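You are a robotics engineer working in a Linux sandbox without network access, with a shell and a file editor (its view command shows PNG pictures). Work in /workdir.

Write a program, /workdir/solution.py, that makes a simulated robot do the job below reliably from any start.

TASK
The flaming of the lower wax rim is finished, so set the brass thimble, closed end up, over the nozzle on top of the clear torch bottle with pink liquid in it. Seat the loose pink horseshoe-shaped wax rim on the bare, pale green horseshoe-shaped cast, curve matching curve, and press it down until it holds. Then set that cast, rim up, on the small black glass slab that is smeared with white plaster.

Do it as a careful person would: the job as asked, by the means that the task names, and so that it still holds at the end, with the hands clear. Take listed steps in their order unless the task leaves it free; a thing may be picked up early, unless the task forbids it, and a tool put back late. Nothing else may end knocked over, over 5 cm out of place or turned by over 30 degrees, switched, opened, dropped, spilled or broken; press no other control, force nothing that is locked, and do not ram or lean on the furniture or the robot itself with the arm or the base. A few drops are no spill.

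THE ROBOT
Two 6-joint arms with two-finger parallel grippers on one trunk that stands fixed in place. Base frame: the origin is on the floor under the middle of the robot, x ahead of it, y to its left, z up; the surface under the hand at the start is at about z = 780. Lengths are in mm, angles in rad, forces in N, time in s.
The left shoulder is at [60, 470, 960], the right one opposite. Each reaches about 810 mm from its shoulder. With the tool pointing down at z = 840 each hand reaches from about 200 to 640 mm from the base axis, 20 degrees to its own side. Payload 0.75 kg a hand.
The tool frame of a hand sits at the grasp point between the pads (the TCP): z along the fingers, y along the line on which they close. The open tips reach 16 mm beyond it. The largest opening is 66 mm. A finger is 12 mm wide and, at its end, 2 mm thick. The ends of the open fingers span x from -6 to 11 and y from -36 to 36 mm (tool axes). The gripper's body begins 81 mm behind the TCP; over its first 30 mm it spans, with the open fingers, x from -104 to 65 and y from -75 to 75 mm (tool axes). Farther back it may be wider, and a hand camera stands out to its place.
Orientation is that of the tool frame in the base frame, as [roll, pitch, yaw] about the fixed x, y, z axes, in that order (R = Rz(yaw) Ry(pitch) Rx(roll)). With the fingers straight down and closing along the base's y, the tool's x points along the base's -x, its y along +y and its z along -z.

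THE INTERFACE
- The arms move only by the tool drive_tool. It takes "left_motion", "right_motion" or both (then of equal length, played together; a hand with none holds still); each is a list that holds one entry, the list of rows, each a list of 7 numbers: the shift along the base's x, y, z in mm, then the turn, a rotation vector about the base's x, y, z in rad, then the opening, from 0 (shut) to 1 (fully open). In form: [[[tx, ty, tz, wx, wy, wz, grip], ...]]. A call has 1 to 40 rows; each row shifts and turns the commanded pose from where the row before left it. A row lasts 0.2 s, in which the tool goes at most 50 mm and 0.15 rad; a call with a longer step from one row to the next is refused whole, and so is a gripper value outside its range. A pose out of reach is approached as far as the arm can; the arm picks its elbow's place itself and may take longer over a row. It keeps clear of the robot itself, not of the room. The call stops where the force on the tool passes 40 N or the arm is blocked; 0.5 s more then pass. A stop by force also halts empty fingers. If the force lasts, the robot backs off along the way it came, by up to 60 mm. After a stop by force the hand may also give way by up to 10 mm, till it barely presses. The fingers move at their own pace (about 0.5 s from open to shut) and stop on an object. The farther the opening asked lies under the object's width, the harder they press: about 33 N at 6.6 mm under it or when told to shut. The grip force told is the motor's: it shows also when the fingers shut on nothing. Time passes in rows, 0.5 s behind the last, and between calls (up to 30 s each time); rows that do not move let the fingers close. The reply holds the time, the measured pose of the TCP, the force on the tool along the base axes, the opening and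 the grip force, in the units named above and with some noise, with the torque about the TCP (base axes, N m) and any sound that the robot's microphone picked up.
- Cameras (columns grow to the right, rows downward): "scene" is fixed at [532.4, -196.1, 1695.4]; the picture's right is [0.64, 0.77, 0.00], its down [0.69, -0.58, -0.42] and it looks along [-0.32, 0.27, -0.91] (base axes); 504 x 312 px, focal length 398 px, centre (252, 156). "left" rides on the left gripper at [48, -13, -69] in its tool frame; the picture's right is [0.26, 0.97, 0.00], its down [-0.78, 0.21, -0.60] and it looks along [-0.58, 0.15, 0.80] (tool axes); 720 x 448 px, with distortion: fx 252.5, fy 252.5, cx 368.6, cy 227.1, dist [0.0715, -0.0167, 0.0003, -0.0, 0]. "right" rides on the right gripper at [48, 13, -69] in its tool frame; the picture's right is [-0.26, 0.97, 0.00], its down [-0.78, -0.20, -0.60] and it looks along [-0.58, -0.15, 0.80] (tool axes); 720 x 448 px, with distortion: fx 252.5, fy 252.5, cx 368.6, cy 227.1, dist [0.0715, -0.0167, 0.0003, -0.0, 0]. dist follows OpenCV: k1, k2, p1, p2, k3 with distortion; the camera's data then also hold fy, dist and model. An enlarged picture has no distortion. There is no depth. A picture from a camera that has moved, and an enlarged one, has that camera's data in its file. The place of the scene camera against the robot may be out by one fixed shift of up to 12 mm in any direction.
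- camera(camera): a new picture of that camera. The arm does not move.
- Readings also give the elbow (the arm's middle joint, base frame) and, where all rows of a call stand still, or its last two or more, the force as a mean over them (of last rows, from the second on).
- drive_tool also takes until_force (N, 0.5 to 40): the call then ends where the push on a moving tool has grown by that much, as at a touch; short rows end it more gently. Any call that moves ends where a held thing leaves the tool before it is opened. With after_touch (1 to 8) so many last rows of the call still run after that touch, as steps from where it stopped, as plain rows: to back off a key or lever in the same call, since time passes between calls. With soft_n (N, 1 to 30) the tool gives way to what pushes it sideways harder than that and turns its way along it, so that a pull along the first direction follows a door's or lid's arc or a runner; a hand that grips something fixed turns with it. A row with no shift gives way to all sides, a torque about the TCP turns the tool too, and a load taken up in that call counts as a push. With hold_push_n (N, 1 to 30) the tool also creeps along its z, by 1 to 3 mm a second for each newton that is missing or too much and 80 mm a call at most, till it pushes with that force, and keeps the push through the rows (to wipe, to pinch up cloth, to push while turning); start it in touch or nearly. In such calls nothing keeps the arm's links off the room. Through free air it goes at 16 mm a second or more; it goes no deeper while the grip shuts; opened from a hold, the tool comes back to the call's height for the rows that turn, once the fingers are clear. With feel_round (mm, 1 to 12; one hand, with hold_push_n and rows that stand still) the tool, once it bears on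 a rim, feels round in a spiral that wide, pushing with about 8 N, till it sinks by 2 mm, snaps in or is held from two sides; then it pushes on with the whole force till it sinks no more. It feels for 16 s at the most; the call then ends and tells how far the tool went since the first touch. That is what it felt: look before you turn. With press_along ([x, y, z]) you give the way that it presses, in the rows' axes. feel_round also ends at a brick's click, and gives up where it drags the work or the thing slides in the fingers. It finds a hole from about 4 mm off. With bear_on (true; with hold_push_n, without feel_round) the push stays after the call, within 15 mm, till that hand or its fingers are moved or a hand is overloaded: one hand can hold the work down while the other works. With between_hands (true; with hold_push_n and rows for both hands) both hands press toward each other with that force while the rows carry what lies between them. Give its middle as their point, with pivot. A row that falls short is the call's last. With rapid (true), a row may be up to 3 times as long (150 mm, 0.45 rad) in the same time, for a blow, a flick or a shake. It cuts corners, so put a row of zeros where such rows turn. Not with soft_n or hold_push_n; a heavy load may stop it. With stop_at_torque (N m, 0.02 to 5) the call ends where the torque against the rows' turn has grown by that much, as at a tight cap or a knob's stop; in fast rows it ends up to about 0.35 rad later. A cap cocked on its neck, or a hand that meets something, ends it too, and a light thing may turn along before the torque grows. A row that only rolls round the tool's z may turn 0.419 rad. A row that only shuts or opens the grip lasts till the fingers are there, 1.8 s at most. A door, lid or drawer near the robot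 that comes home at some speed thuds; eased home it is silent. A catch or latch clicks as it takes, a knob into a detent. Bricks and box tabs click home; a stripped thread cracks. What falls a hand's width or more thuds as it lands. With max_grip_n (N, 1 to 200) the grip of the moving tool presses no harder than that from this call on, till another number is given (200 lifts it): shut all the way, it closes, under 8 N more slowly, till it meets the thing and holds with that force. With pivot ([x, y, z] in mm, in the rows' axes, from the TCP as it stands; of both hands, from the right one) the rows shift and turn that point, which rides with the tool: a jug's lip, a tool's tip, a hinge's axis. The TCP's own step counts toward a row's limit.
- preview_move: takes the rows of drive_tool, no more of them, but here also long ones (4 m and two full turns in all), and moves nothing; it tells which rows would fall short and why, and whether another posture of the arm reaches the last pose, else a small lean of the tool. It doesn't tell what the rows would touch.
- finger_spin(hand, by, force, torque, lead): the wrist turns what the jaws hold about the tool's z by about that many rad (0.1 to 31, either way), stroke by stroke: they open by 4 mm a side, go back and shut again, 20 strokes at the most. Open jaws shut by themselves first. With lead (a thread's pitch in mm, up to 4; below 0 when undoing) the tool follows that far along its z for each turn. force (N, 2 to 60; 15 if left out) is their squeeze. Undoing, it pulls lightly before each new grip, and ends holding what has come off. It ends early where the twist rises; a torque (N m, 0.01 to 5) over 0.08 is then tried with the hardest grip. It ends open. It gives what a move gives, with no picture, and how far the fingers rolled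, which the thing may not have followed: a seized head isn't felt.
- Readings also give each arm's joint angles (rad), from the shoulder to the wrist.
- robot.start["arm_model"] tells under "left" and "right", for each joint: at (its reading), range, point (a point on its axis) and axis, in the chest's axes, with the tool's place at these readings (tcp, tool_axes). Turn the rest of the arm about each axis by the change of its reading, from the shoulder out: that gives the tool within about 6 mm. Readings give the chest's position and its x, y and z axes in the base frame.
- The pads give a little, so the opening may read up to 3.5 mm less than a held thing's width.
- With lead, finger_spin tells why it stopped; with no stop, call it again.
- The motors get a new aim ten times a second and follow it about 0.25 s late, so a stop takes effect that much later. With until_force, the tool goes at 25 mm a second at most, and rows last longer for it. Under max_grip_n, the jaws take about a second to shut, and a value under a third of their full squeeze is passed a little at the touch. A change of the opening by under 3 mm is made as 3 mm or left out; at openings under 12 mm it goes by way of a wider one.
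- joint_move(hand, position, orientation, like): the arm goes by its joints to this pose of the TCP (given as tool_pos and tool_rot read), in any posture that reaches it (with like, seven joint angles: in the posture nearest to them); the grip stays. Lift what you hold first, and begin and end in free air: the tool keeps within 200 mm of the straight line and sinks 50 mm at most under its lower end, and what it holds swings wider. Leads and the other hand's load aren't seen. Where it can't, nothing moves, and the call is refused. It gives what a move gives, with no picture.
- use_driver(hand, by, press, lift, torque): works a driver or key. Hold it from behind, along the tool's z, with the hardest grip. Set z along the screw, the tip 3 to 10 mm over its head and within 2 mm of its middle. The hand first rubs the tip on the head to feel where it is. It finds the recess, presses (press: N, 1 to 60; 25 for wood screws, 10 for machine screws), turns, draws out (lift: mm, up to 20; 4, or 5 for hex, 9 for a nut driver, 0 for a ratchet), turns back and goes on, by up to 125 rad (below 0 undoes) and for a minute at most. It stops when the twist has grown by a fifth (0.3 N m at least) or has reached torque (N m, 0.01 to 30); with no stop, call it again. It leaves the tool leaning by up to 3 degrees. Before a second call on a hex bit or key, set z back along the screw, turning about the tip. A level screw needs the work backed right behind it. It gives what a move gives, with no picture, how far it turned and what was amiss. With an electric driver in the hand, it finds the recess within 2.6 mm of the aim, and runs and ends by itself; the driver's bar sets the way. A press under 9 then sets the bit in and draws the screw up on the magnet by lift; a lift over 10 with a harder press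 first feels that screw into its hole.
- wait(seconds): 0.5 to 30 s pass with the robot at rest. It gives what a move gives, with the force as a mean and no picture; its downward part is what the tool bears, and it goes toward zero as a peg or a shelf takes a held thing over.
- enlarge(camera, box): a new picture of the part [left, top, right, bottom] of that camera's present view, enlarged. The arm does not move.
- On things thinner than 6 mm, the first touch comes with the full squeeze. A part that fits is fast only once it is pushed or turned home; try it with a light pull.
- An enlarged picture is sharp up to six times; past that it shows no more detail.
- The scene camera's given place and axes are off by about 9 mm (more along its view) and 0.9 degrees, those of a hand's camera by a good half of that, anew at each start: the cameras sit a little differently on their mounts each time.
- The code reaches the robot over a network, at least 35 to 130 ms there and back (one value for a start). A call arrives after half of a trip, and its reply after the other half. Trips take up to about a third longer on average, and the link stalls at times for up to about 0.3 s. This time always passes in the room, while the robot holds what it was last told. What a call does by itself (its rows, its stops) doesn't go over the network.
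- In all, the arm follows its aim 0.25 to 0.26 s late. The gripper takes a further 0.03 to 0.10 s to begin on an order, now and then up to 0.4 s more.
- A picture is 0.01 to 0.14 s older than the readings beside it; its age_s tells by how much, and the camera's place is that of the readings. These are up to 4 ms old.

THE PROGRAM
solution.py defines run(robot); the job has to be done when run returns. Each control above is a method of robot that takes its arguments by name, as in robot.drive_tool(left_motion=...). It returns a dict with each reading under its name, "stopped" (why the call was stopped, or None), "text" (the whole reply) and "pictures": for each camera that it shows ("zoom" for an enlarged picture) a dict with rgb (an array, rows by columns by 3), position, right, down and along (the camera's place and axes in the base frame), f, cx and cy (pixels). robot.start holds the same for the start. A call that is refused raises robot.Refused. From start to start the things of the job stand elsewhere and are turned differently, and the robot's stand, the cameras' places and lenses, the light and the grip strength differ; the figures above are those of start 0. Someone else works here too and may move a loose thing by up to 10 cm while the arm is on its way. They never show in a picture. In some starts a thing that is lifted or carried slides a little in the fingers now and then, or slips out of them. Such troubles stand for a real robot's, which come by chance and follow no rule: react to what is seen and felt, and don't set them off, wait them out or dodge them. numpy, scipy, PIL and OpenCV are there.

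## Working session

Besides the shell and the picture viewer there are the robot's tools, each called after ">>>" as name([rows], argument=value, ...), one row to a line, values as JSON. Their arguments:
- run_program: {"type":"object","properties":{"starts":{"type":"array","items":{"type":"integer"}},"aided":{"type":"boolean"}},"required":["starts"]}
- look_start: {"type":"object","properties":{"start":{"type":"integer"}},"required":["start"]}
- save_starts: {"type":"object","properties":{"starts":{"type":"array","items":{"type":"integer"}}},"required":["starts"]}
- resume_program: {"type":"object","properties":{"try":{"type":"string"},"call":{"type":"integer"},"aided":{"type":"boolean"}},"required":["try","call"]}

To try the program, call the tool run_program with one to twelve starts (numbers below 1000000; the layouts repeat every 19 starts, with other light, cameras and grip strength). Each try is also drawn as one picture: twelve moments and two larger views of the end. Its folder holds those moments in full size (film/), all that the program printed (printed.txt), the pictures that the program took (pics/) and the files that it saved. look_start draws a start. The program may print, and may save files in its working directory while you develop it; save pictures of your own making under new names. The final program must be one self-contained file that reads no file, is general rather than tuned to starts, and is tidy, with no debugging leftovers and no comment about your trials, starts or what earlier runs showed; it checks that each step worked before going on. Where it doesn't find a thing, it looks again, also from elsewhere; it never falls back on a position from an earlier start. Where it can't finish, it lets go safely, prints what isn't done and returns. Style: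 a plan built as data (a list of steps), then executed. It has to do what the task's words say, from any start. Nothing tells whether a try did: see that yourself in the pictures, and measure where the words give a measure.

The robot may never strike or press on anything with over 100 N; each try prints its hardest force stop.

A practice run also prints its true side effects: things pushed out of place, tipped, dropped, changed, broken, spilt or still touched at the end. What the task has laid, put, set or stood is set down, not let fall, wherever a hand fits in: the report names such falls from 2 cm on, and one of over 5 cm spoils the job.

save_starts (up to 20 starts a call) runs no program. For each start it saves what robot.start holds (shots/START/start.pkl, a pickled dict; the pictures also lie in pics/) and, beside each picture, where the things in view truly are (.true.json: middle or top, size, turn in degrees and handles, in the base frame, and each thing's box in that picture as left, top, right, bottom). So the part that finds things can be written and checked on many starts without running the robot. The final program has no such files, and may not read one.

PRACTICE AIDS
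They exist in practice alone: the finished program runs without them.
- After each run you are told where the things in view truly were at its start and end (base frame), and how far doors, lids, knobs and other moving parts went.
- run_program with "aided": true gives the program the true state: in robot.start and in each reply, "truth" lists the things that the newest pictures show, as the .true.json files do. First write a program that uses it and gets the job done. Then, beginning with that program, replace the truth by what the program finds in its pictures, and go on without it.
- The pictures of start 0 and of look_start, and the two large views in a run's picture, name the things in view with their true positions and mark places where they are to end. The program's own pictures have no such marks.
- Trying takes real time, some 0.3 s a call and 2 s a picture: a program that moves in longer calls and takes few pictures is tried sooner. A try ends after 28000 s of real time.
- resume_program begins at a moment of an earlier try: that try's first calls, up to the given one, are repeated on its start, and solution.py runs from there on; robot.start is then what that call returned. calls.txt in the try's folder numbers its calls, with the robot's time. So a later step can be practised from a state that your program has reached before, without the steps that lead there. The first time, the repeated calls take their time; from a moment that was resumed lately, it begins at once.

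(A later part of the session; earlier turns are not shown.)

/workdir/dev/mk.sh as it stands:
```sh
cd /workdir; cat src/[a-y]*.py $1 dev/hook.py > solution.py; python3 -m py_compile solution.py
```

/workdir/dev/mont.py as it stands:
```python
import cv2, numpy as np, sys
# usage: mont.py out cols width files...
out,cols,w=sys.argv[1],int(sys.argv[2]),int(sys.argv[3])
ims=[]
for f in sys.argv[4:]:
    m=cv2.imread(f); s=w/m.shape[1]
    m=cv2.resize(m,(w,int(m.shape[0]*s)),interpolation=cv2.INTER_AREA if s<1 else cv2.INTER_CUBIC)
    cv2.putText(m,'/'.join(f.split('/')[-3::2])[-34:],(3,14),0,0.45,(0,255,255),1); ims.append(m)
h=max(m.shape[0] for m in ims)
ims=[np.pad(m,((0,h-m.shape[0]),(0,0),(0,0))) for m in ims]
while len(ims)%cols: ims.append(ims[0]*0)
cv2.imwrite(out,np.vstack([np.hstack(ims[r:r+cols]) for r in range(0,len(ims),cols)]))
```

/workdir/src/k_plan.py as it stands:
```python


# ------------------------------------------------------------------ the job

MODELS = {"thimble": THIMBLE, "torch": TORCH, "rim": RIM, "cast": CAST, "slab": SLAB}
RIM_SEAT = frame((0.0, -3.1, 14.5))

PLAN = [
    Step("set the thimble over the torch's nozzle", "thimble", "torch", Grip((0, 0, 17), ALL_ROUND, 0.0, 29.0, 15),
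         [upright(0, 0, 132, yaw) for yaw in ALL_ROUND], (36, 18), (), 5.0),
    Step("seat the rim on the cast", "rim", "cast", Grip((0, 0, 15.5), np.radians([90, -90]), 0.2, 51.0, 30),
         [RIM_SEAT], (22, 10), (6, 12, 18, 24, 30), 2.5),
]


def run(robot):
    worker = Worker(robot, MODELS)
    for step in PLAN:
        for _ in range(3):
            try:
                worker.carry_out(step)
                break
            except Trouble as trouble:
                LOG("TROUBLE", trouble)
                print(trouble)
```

>>> run_program(starts=[0,2,6], aided=true)

```text
start 0: the program crashed; ended at 49 s after 30 calls; force stops 0; side effects: lower rim broken; lower rim is still touched; picture: runs/011_start0/film.png
truly, at the start (base frame, mm): tall snuffing thimble middle [325.0, -228.0, 797.0], turned -35.0 degrees; torch head middle [473.0, -75.0, 916.0], turned 21.0 degrees; lower jaw cast middle [295.0, 145.0, 791.0], turned -15.0 degrees; mixing slab middle [476.0, 79.0, 782.0], turned 144.0 degrees; lower wax rim middle [344.0, 20.0, 790.0], turned -90.0 degrees; alcohol torch middle [473.0, -75.0, 843.0], turned 21.0 degrees; plaster lump middle [434.0, 79.0, 789.0], turned 147.0 degrees; hot rim plate middle [570.0, -134.0, 789.0], turned -87.0 degrees
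truly, at the end (base frame, mm): tall snuffing thimble middle [325.0, -228.0, 797.0], turned -35.0 degrees; torch head middle [473.0, -75.0, 916.0], turned 21.0 degrees; lower jaw cast middle [295.0, 145.0, 791.0], turned -15.0 degrees; mixing slab middle [476.0, 79.0, 782.0], turned 144.0 degrees; lower wax rim middle [344.0, 20.0, 790.0], turned -90.0 degrees; plaster lump middle [434.0, 79.0, 789.0], turned 147.0 degrees; alcohol torch middle [473.0, -75.0, 843.0], turned 21.0 degrees; hot rim plate middle [570.0, -134.0, 789.0], turned -87.0 degrees; wax stick middle [679.0, 243.0, 785.0], turned -117.0 degrees; blue work cloth middle [739.0, -50.0, 786.0], its own corners [[640.0, 13.0, 783.0], [635.0, -134.0, 786.0], [818.0, -150.0, 781.0], [819.0, 8.0, 785.0]], 95% lying open; wax stick middle [694.0, 239.0, 786.0], turned -120.0 degrees; tooth box lid middle [757.0, 79.0, 793.0], turned to -0.0 degrees (shut 0.0, open 170.0); tooth box middle [757.0, 79.0, 785.0], turned -164.0 degrees; sponge middle [555.0, -350.0, 796.0]; wax scoop middle [732.0, 184.0, 783.0], turned 37.0 degrees; wax spatula middle [684.0, 280.0, 790.0], turned -130.0 degrees
truly, parts that move: tooth box lid turns from 0 (shut) to 170 (open) degrees: -0 at the start, -0 to -0 on the way, -0 at the end
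4 47.5 3.9 []
6 47.5 4.2 []
8 47.3 5.3 []
10 46.8 8.9 []
12 46.8 12.5 []
14 46.8 12.2 []
16 46.6 15.5 []
18 46.3 15.6 []
20 46.3 19.1 []
22 46.3 19.7 []
24 46.3 19.7 []
26 45.1 22.0 []
28 45.1 22.0 []
30 41.3 28.0 ['heard: crack']
Traceback (most recent call last):
  File "solution.py", line 1246, in run
    try: plain_run(rb)
         ~~~~~~~~~^^^^
  File "solution.py", line 1194, in run
    w.look(hand,thing)
    ~~~~~~^^^^^^^^^^^^
  File "solution.py", line 1022, in look
    raise Trouble(f"the {thing.name} is not where it was")
<run_path>.Trouble: the rim is not where it was

start 2: the program ran to its end; ended at 50 s after 26 calls; force stops 0; side effects: lower rim broken; lower rim is still touched; picture: runs/011_start2/film.png
truly, at the start (base frame, mm): tall snuffing thimble middle [437.0, 7.0, 797.0], turned 104.0 degrees; torch head middle [351.0, -140.0, 916.0], turned 95.0 degrees; lower jaw cast middle [334.0, 252.0, 791.0], turned 36.0 degrees; mixing slab middle [468.0, 109.0, 782.0], turned 80.0 degrees; alcohol torch middle [351.0, -140.0, 843.0], turned 95.0 degrees; lower wax rim middle [344.0, 20.0, 790.0], turned -90.0 degrees; plaster lump middle [449.0, 147.0, 789.0], turned 83.0 degrees; hot rim plate middle [570.0, -134.0, 789.0], turned -87.0 degrees; wax stick middle [679.0, 243.0, 785.0], turned -117.0 degrees; wax spatula middle [684.0, 280.0, 790.0], turned -130.0 degrees; wax stick middle [694.0, 239.0, 786.0], turned -120.0 degrees
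truly, at the end (base frame, mm): tall snuffing thimble middle [437.0, 7.0, 797.0], turned 104.0 degrees; torch head middle [351.0, -140.0, 916.0], turned 95.0 degrees; lower jaw cast middle [334.0, 252.0, 791.0], turned 36.0 degrees; mixing slab middle [468.0, 109.0, 782.0], turned 80.0 degrees; lower wax rim middle [344.0, 21.0, 790.0], turned -89.0 degrees; alcohol torch middle [351.0, -140.0, 843.0], turned 95.0 degrees; plaster lump middle [449.0, 147.0, 789.0], turned 83.0 degrees; hot rim plate middle [570.0, -134.0, 789.0], turned -87.0 degrees; wax stick middle [679.0, 243.0, 785.0], turned -117.0 degrees; blue work cloth middle [739.0, -50.0, 786.0], its own corners [[640.0, 13.0, 783.0], [635.0, -134.0, 786.0], [818.0, -150.0, 781.0], [819.0, 8.0, 785.0]], 95% lying open; sponge middle [555.0, -350.0, 796.0]; wax stick middle [694.0, 239.0, 786.0], turned -120.0 degrees; tooth box lid middle [757.0, 79.0, 793.0], turned to -0.0 degrees (shut 0.0, open 170.0); tooth box middle [757.0, 79.0, 785.0], turned -164.0 degrees; wax scoop middle [732.0, 184.0, 783.0], turned 37.0 degrees; wax spatula middle [684.0, 280.0, 790.0], turned -130.0 degrees
truly, parts that move: tooth box lid turns from 0 (shut) to 170 (open) degrees: -0 at the start, -0 to -0 on the way, -0 at the end
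4 47.7 3.9 []
6 47.7 3.7 []
8 47.5 5.9 []
10 47.2 8.6 []
12 47.0 12.4 []
14 47.0 12.7 []
16 46.8 15.7 []
18 46.8 15.7 []
20 46.6 18.8 []
22 46.4 19.2 []
24 46.4 18.6 []
26 44.9 21.6 []
28 43.9 22.8 ['heard: crack']

start 6: the program crashed; ended at 50 s after 30 calls; force stops 0; side effects: lower rim broken; lower rim is still touched; picture: runs/011_start6/film.png
truly, at the start (base frame, mm): tall snuffing thimble middle [279.0, 17.0, 797.0], turned -81.0 degrees; torch head middle [480.0, -85.0, 916.0], turned -172.0 degrees; lower jaw cast middle [362.0, 164.0, 791.0], turned 142.0 degrees; mixing slab middle [505.0, 125.0, 782.0], turned 33.0 degrees; lower wax rim middle [344.0, 20.0, 790.0], turned -90.0 degrees; alcohol torch middle [480.0, -85.0, 843.0], turned -172.0 degrees; plaster lump middle [520.0, 164.0, 789.0], turned 36.0 degrees; hot rim plate middle [570.0, -134.0, 789.0], turned -87.0 degrees; wax stick middle [679.0, 243.0, 785.0], turned -117.0 degrees; wax spatula middle [684.0, 280.0, 790.0], turned -130.0 degrees; wax stick middle [694.0, 239.0, 786.0], turned -120.0 degrees
truly, at the end (base frame, mm): torch head middle [480.0, -85.0, 916.0], turned -172.0 degrees; lower jaw cast middle [362.0, 164.0, 791.0], turned 142.0 degrees; mixing slab middle [505.0, 125.0, 782.0], turned 33.0 degrees; lower wax rim middle [344.0, 21.0, 790.0], turned -91.0 degrees; alcohol torch middle [480.0, -85.0, 843.0], turned -172.0 degrees; plaster lump middle [520.0, 164.0, 789.0], turned 36.0 degrees; hot rim plate middle [570.0, -134.0, 789.0], turned -87.0 degrees; wax stick middle [679.0, 243.0, 785.0], turned -117.0 degrees; blue work cloth middle [739.0, -50.0, 786.0], its own corners [[640.0, 13.0, 783.0], [635.0, -134.0, 786.0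], [818.0, -150.0, 781.0], [819.0, 8.0, 785.0]], 95% lying open; wax stick middle [694.0, 239.0, 786.0], turned -120.0 degrees; sponge middle [555.0, -350.0, 796.0]; tooth box lid middle [757.0, 79.0, 793.0], turned to -0.0 degrees (shut 0.0, open 170.0); tooth box middle [757.0, 79.0, 785.0], turned -164.0 degrees; wax scoop middle [732.0, 184.0, 783.0], turned 37.0 degrees; wax spatula middle [684.0, 280.0, 790.0], turned -130.0 degrees; tooth box lid middle [765.0, 108.0, 793.0], turned to -0.0 degrees (shut 0.0, open 170.0)
truly, parts that move: tooth box lid turns from 0 (shut) to 170 (open) degrees: -0 at the start, -0 to -0 on the way, -0 at the end; tooth box lid turns from 0 (shut) to 170 (open) degrees: -0 at the start, -0 to -0 on the way, -0 at the end; tooth box lid turns from 0 (shut) to 170 (open) degrees: -0 at the start, -0 to -0 on the way, -0 at the end
4 47.7 4.2 []
6 47.7 3.5 []
8 47.5 8.6 []
10 47.5 8.6 []
12 47.3 12.2 []
14 47.3 11.8 []
16 47.1 15.6 []
18 47.1 18.7 []
20 46.9 18.3 []
22 46.9 18.7 []
24 46.9 18.4 []
26 45.4 21.2 []
28 44.5 22.6 []
30 41.0 27.9 ['heard: crack']
Traceback (most recent call last):
  File "solution.py", line 1246, in run
    try: plain_run(rb)
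         ~~~~~~~~~^^^^
  File "solution.py", line 1194, in run
    w.look(hand,thing)
    ~~~~~~^^^^^^^^^^^^
  File "solution.py", line 1022, in look
    raise Trouble(f"the {thing.name} is not where it was")
<run_path>.Trouble: the rim is not where it was
```

```bash
cd /workdir && grep -v "^\[0\]" runs/011_start0/dev.txt | cut -c1-200 | head -30; ls runs/011_start0/*.jpg | tail -6; python3 dev/mont.py dev/m.png 3 600 $(ls runs/011_start0/*.jpg | tail -6)
sed -i 's/0.2, 51.0, 30)/0.2, 47.5, 10)/; s/(6, 12, 18, 24, 30)/(4, 8, 12, 16, 20)/' src/k_plan.py; bash dev/mk.sh
```

```text
[1] follow right 12 [-371.9 -683.5  753.9   20.4  -63.7 -911.6] [ -4.3  -9.8 -14.5  -0.6   6.9  -5.5] [ 1.2 -0.4  6.4]
[1] route left 0 33.87 100.00 58.87
[2] follow left 13 [  28.9  409.5   84.9 -144.  -591.7  127.5] [  1.9  -0.5   9.2   0.  -11.2  -2.8] [-1.2 -0.3 -2.3]
[3] accept v016 rim left merit 1.00 con 1.22 ag 1.00 len 408 sur 1.98 at [347.9  23.5 790.6] yaw -89.4 tilt 0.0 TRUE [344.0, 20.0, 790.0] -90.0 0
[4] follow left 4 [ -4.4  49.5  46.7  -6.6 -95.3  14.3] [-0.5 -0.3  5.9  0.3 -1.8 -0.6] [-0.5  1.4 -1.5]
[5] accept v017 rim left merit 0.99 con 1.25 ag 1.00 len 415 sur 0.83 at [347.9  23.5 790.6] yaw -89.4 tilt 0.0 TRUE [344.0, 20.0, 790.0] -90.0 0
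[5] align [ 0.5  1.6  1.6 -0.2  0.2  0.1]
[6] follow left 4 [ -7.8  55.3  11.1  -5.3 -61.1   4.8] [-1.  -1.4  7.7  0.2  3.4  0.3] [-1.   3.  -1.5]
[7] accept v018 rim left merit 0.99 con 1.24 ag 0.99 len 422 sur 1.01 at [347.7  23.7 790.6] yaw -89.3 tilt 0.1 TRUE [344.0, 20.0, 790.0] -90.0 0
[7] align [ 1.   2.9  1.1 -0.4  0.3  0. ]
[8] follow left 1 [ 3.2 -0.7 -2.7 -6.3 -7.4  8.8] [ 1.7 -2.4  4.5 -5.4 -3.9  6.9] [-0.2  0.2  0.2]
[9] accept v019 rim left merit 0.97 con 1.27 ag 0.99 len 423 sur 0.69 at [347.7  23.8 790.6] yaw -89.3 tilt 0.1 TRUE [344.0, 20.0, 790.0] -90.0 0
[9] align [ 0.3  0.1 -0.2  0.  -0.3 -0.1]
[10] grip 48.00 0.00
[11] grip 47.50 3.80
[12] grip 47.50 3.90
[13] grip 47.50 4.20
[14] grip 47.30 5.30
[15] accept v020 rim left merit 1.00 con 1.27 ag 1.00 len 285 sur 1.05 at [347.6  23.8 790.5] yaw -89.3 tilt 0.0 TRUE [344.0, 20.0, 790.0] -90.0 0
[16] grip 46.80 8.80
[17] grip 46.80 8.90
[18] grip 46.80 12.50
[19] grip 46.80 12.20
[20] grip 46.60 15.50
[21] grip 46.30 15.60
[22] grip 46.30 19.10
[23] grip 46.30 19.70
[24] grip 46.30 19.70
[25] grip 45.10 22.10
[26] grip 45.10 22.00
runs/011_start0/v016_rim.jpg
runs/011_start0/v017_rim.jpg
runs/011_start0/v018_rim.jpg
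runs/011_start0/v019_rim.jpg
runs/011_start0/v020_rim.jpg
runs/011_start0/v021_rim.jpg
```

>>> run_program(starts=[0], aided=true)

```text
start 0: the program ran to its end; ended at 78 s after 62 calls; force stops 0; side effects: lower rim is still touched; torch snuffer is still touched; picture: runs/012_start0/film.png
truly, at the start (base frame, mm): tall snuffing thimble middle [325.0, -228.0, 797.0], turned -35.0 degrees; torch head middle [473.0, -75.0, 916.0], turned 21.0 degrees; lower jaw cast middle [295.0, 145.0, 791.0], turned -15.0 degrees; mixing slab middle [476.0, 79.0, 782.0], turned 144.0 degrees; lower wax rim middle [344.0, 20.0, 790.0], turned -90.0 degrees; alcohol torch middle [473.0, -75.0, 843.0], turned 21.0 degrees; plaster lump middle [434.0, 79.0, 789.0], turned 147.0 degrees; hot rim plate middle [570.0, -134.0, 789.0], turned -87.0 degrees
truly, at the end (base frame, mm): tall snuffing thimble middle [224.0, -330.0, 1047.0], turned 47.0 degrees; torch head middle [473.0, -75.0, 916.0], turned 21.0 degrees; lower jaw cast middle [295.0, 146.0, 791.0], turned -15.0 degrees; mixing slab middle [476.0, 79.0, 782.0], turned 144.0 degrees; lower wax rim middle [293.0, 141.0, 804.0], turned -15.0 degrees; plaster lump middle [434.0, 79.0, 789.0], turned 147.0 degrees; alcohol torch middle [473.0, -75.0, 843.0], turned 21.0 degrees; hot rim plate middle [570.0, -134.0, 789.0], turned -87.0 degrees; wax stick middle [679.0, 243.0, 785.0], turned -117.0 degrees; wax stick middle [694.0, 239.0, 786.0], turned -120.0 degrees; wax spatula middle [684.0, 280.0, 790.0], turned -130.0 degrees; wax scoop middle [732.0, 184.0, 783.0], turned 37.0 degrees
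truly, parts that move: curing box door turns from 0 (shut) to 115 (open) degrees: 0 at the start, 0 to 0 on the way, 0 at the end; start button slides from 0 (shut) to 3 (open) mm: -0 at the start, -0 to -0 on the way, -0 at the end; tooth box lid turns from 0 (shut) to 170 (open) degrees: -0 at the start, -0 to -0 on the way, -0 at the end; tooth box lid turns from 0 (shut) to 170 (open) degrees: -0 at the start, -0 to -0 on the way, -0 at the end; tooth box lid turns from 0 (shut) to 170 (open) degrees: -0 at the start, -0 to -0 on the way, -0 at the end; rag wheel turns from 0 (shut) to 360 (open) degrees: 0 at the start, 0 to 0 on the way, 0 at the end; tooth box lid turns from 0 (shut) to 170 (open) degrees: -0 at the start, -0 to -0 on the way, -0 at the end; pliers handle turns from 0 (shut) to -22 (open) degrees: 0 at the start, 0 to 0 on the way, 0 at the end
the thimble is not where it was
the thimble is not where it was
the thimble is not where it was
the cast is not where it was
the cast is nowhere to be seen
the cast is nowhere to be seen
```

```bash
cd /workdir && grep -v "^\[0\]" runs/012_start0/dev.txt | grep -v follow | cut -c1-220; python3 dev/mont.py dev/m.png 5 380 $(ls runs/012_start0/*.jpg | tail -n +16)
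```

```text
[1] route right 0 24.63 100.00 49.63
[3] reject v016 thimble right merit 0.00 con 0.01 ag 0.00 len 189
[3] TROUBLE the thimble is not where it was
[6] accept v017 thimble right merit 0.95 con 1.04 ag 0.98 len 110 sur None at [ 331.6 -321.8  797. ] yaw 1.3 tilt 0.0 TRUE [323.0, -319.0, 797.0] -33.0 0
[6] accept v018 thimble scene merit 0.83 con 0.65 ag 0.91 len 181 sur 2.42 at [ 331.2 -321.   797. ] yaw 1.3 tilt 0.0 TRUE [323.0, -319.0, 797.0] -33.0 0
[6] reject v019 thimble left merit 0.00 con 0.00 ag 0.00 len 0
[6] grasp 0.57 right [ 12.2 -11.6 -54.5]
[6] view thimble [0. 0. 0.] 195.18 220.73
[6] route right 0 23.04 65.36 49.60
[8] accept v020 thimble right merit 1.00 con 1.10 ag 1.00 len 188 sur 1.36 at [ 329.8 -318.9  797. ] yaw -0.9 tilt 0.0 TRUE [323.0, -319.0, 797.0] -33.0 0
[10] accept v021 thimble right merit 1.00 con 1.10 ag 1.00 len 190 sur 0.88 at [ 330.2 -318.6  797. ] yaw -1.0 tilt 0.0 TRUE [323.0, -319.0, 797.0] -33.0 0
[10] align [ 1.3 -2.3  0.9  0.2  0.  -0.3]
[12] accept v022 thimble right merit 1.00 con 1.10 ag 1.00 len 186 sur 0.85 at [ 330.7 -318.4  797. ] yaw -0.4 tilt 0.0 TRUE [323.0, -319.0, 797.0] -33.0 0
[12] align [ 1.4 -3.2  1.2  0.4  0.2  0.2]
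[14] accept v023 thimble right merit 1.00 con 1.10 ag 1.00 len 189 sur 0.57 at [ 330.6 -318.3  797. ] yaw -0.4 tilt 0.0 TRUE [323.0, -319.0, 797.0] -33.0 0
[14] align [ 0.  -1.2  0.9  0.  -0.1  0.2]
[15] grip 37.90 0.00
[16] grip 28.80 12.10
[17] grip 28.80 12.40
[17] width 28.80 12.40
[19] accept v024 thimble right merit 1.00 con 1.10 ag 1.00 len 117 sur 0.27 at [ 332.  -317.3  823.8] yaw -0.5 tilt 1.2 rel [ 6.  -0.2 26.4] miss [ 0.  -0.3  0.2 -0.9 -0.6  0. ] TRUE [325.0, -318.0, 824.0] -33.0 1
[19] view torch [0. 0. 0.] 912.89 989.41
[19] route right 933.84 1.48 18.75 22.45
[21] accept v025 thimble right merit 0.77 con 0.73 ag 0.88 len 120 sur 1.05 at [481.2 -69.5 966.2] yaw 93.8 tilt 1.2 rel [ 5.9 -0.1 26.4] miss [ 0.2 -0.4  0.2 -1.6 -1.7 -0.1] TRUE [476.0, -72.0, 965.0] 61.0 2
[21] accept v026 torch right merit 0.84 con 0.71 ag 0.91 len 793 sur 1.19 at [477.9 -71.6 842.9] yaw 5.8 tilt 0.2 TRUE [473.0, -75.0, 843.0] 21.0 0
[23] accept v027 thimble right merit 0.71 con 0.64 ag 0.84 len 119 sur 0.70 at [478.7 -72.7 958. ] yaw 95.9 tilt 0.2 rel [ 5.9 -0.1 26.5] miss [ 0.2 -0.4  0.2 -1.5 -1.8 -0.2] TRUE [474.0, -75.0, 958.0] 63.0 3
[23] accept v028 torch right merit 0.80 con 0.71 ag 0.89 len 727 sur 1.06 at [477.6 -71.8 842.9] yaw 6.4 tilt 0.2 TRUE [473.0, -75.0, 843.0] 21.0 0
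[23] align [ 1.4 -1.2  6.8  0.1  0.5  0.5]
[25] accept v029 thimble right merit 0.66 con 0.65 ag 0.81 len 119 sur 0.57 at [477.3 -72.1 962.4] yaw 96.1 tilt 0.4 rel [ 5.9 -0.1 26.5] miss [ 0.2 -0.4  0.1 -1.3 -1.8 -0.4] TRUE [473.0, -75.0, 962.0] 64.0 3
[25] accept v030 torch right merit 0.82 con 0.68 ag 0.90 len 744 sur 0.81 at [477.5 -71.8 842.9] yaw 6.7 tilt 0.2 TRUE [473.0, -75.0, 843.0] 21.0 0
[25] align [0.4 0.1 2.6 0.2 0.6 0.5]
[27] reject v031 thimble right merit 0.01 con 0.63 ag 0.10 len 112
[27] TROUBLE the thimble is not where it was
[30] accept v032 thimble left merit 0.54 con 0.57 ag 0.76 len 131 sur None at [ 560.8 -286.5  797. ] yaw 32.7 tilt 0.0 TRUE [472.0, -77.0, 946.0] 64.0 3
[30] reject v033 thimble scene merit 0.00 con 0.00 ag 0.00 len 0
[30] reject v034 thimble right merit 0.00 con 0.12 ag 0.02 len 224
[30] grasp 0.36 right [ 16.1   5.1 -54.5]
[30] view thimble [0. 0. 0.] 196.62 224.30
[30] route right 974.67 5.06 14.09 44.39
[32] reject v035 thimble right merit 0.00 con 0.27 ag 0.10 len 184
[32] TROUBLE the thimble is not where it was
[32] grasp 0.24 left [  8.5   0.1 -56.4]
[32] view rim [0. 0. 0.] 494.84 547.37
[32] route right 0 57.72 81.75 100.00
[33] route left 0 33.87 100.00 58.87
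[35] accept v036 rim left merit 0.99 con 1.17 ag 1.00 len 401 sur 1.74 at [346.9  23.5 790.5] yaw -89.3 tilt 0.0 TRUE [344.0, 20.0, 790.0] -90.0 0
[37] accept v037 rim left merit 0.99 con 1.18 ag 1.00 len 412 sur 0.98 at [346.9  23.7 790.5] yaw -89.3 tilt 0.0 TRUE [344.0, 20.0, 790.0] -90.0 0
[37] align [ 1.6  2.1  1.  -0.6  0.1 -0. ]
[39] accept v038 rim left merit 0.98 con 1.21 ag 0.99 len 422 sur 0.97 at [347.   23.6 790.5] yaw -89.3 tilt 0.1 TRUE [344.0, 20.0, 790.0] -90.0 0
[39] align [ 0.4  1.9  1.1 -0.  -0.  -0.4]
[41] accept v039 rim left merit 0.98 con 1.25 ag 0.99 len 422 sur 0.64 at [347.   23.6 790.5] yaw -89.2 tilt 0.1 TRUE [344.0, 20.0, 790.0] -90.0 0
[41] align [ 0.2  0.2  0.2 -0.   0.1 -0.1]
[42] grip 48.00 0.10
[43] grip 46.80 8.10
[44] grip 46.80 8.80
[44] width 46.80 8.80
[46] accept v040 rim left merit 1.00 con 1.24 ag 1.00 len 282 sur 0.28 at [346.5  24.5 808.4] yaw -88.9 tilt 0.6 rel [ 2.6 -0.1 26.9] miss [ 0.1  0.4 -0.7  0.6 -0.1  0.2] TRUE [343.0, 21.0, 809.0] -90.0 1
[46] view cast [60.  0.  0.] 359.65 360.65
[46] route left 849.97 0.85 10.58 20.86
[48] accept v041 rim left merit 1.00 con 1.22 ag 1.00 len 282 sur 0.72 at [355.4 142.3 840.7] yaw -14.3 tilt 0.4 rel [ 2.6 -0.1 26.8] miss [ 0.1  0.3 -0.7  0.7 -0.1  0.3] TRUE [355.0, 137.0, 841.0] -15.0 0
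[48] accept v042 cast left merit 0.99 con 0.66 ag 1.00 len 325 sur 1.24 at [296.  146.7 790.5] yaw -13.9 tilt 0.1 TRUE [295.0, 145.0, 791.0] -15.0 0
[50] accept v043 rim left merit 1.00 con 1.22 ag 1.00 len 287 sur 0.82 at [295.4 143.  828.2] yaw -13.6 tilt 0.2 rel [ 2.8  0.  26.7] miss [-0.   0.1 -0.6  0.4  0.1  0.3] TRUE [294.0, 139.0, 829.0] -14.0 1
[50] accept v044 cast left merit 0.60 con 0.36 ag 0.99 len 153 sur 1.11 at [296.2 146.6 790.5] yaw -14.0 tilt 0.1 TRUE [295.0, 145.0, 791.0] -15.0 0
[50] align [ 0.6 -0.6 -1.5  0.2  0.2 -0.4]
[52] accept v045 rim left merit 1.00 con 1.24 ag 1.00 len 284 sur 1.12 at [295.  143.3 816.9] yaw -13.9 tilt 0.6 rel [ 2.9 -0.  26.5] miss [ 0.   0.  -0.4  0.3  0.1  0.4] TRUE [294.0, 140.0, 817.0] -15.0 1
[52] accept v046 cast left merit 0.47 con 0.28 ag 1.00 len 161 sur 0.79 at [296.2 146.5 790.5] yaw -14.0 tilt 0.1 TRUE [295.0, 145.0, 791.0] -15.0 0
[52] align [ 0.1  0.1 -2.   0.4  0.5 -0.2]
[53] touch 0 [-0.7  1.   0.8] [-1.9, 3.3, 4.5]
[54] TEXT  ['heard: snap']
[54] touch 3 [-0.4  1.  -1.4] [-4.0, 5.1, 5.6]
[55] touch 6 [-0.4  1.  -1.4] [-2.3, 2.2, 9.6]
[56] accept v047 rim left merit 1.00 con 1.23 ag 1.00 len 284 sur 1.43 at [294.9 144.6 803.6] yaw -14.1 tilt 0.1 rel [ 3.  -0.1 26.4] miss [ 0.1 -0.1 -0.3  0.2  0.1  0.4] TRUE [293.0, 141.0, 804.0] -15.0 0
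[56] reject v048 cast left merit 0.03 con 0.23 ag 0.30 len 159
[56] TROUBLE the cast is not where it was
[59] reject v049 cast right merit 0.08 con 0.23 ag 0.46 len 360
[59] TROUBLE the cast is nowhere to be seen
[62] reject v050 cast right merit 0.12 con 0.25 ag 0.53 len 378
[62] TROUBLE the cast is nowhere to be seen
```

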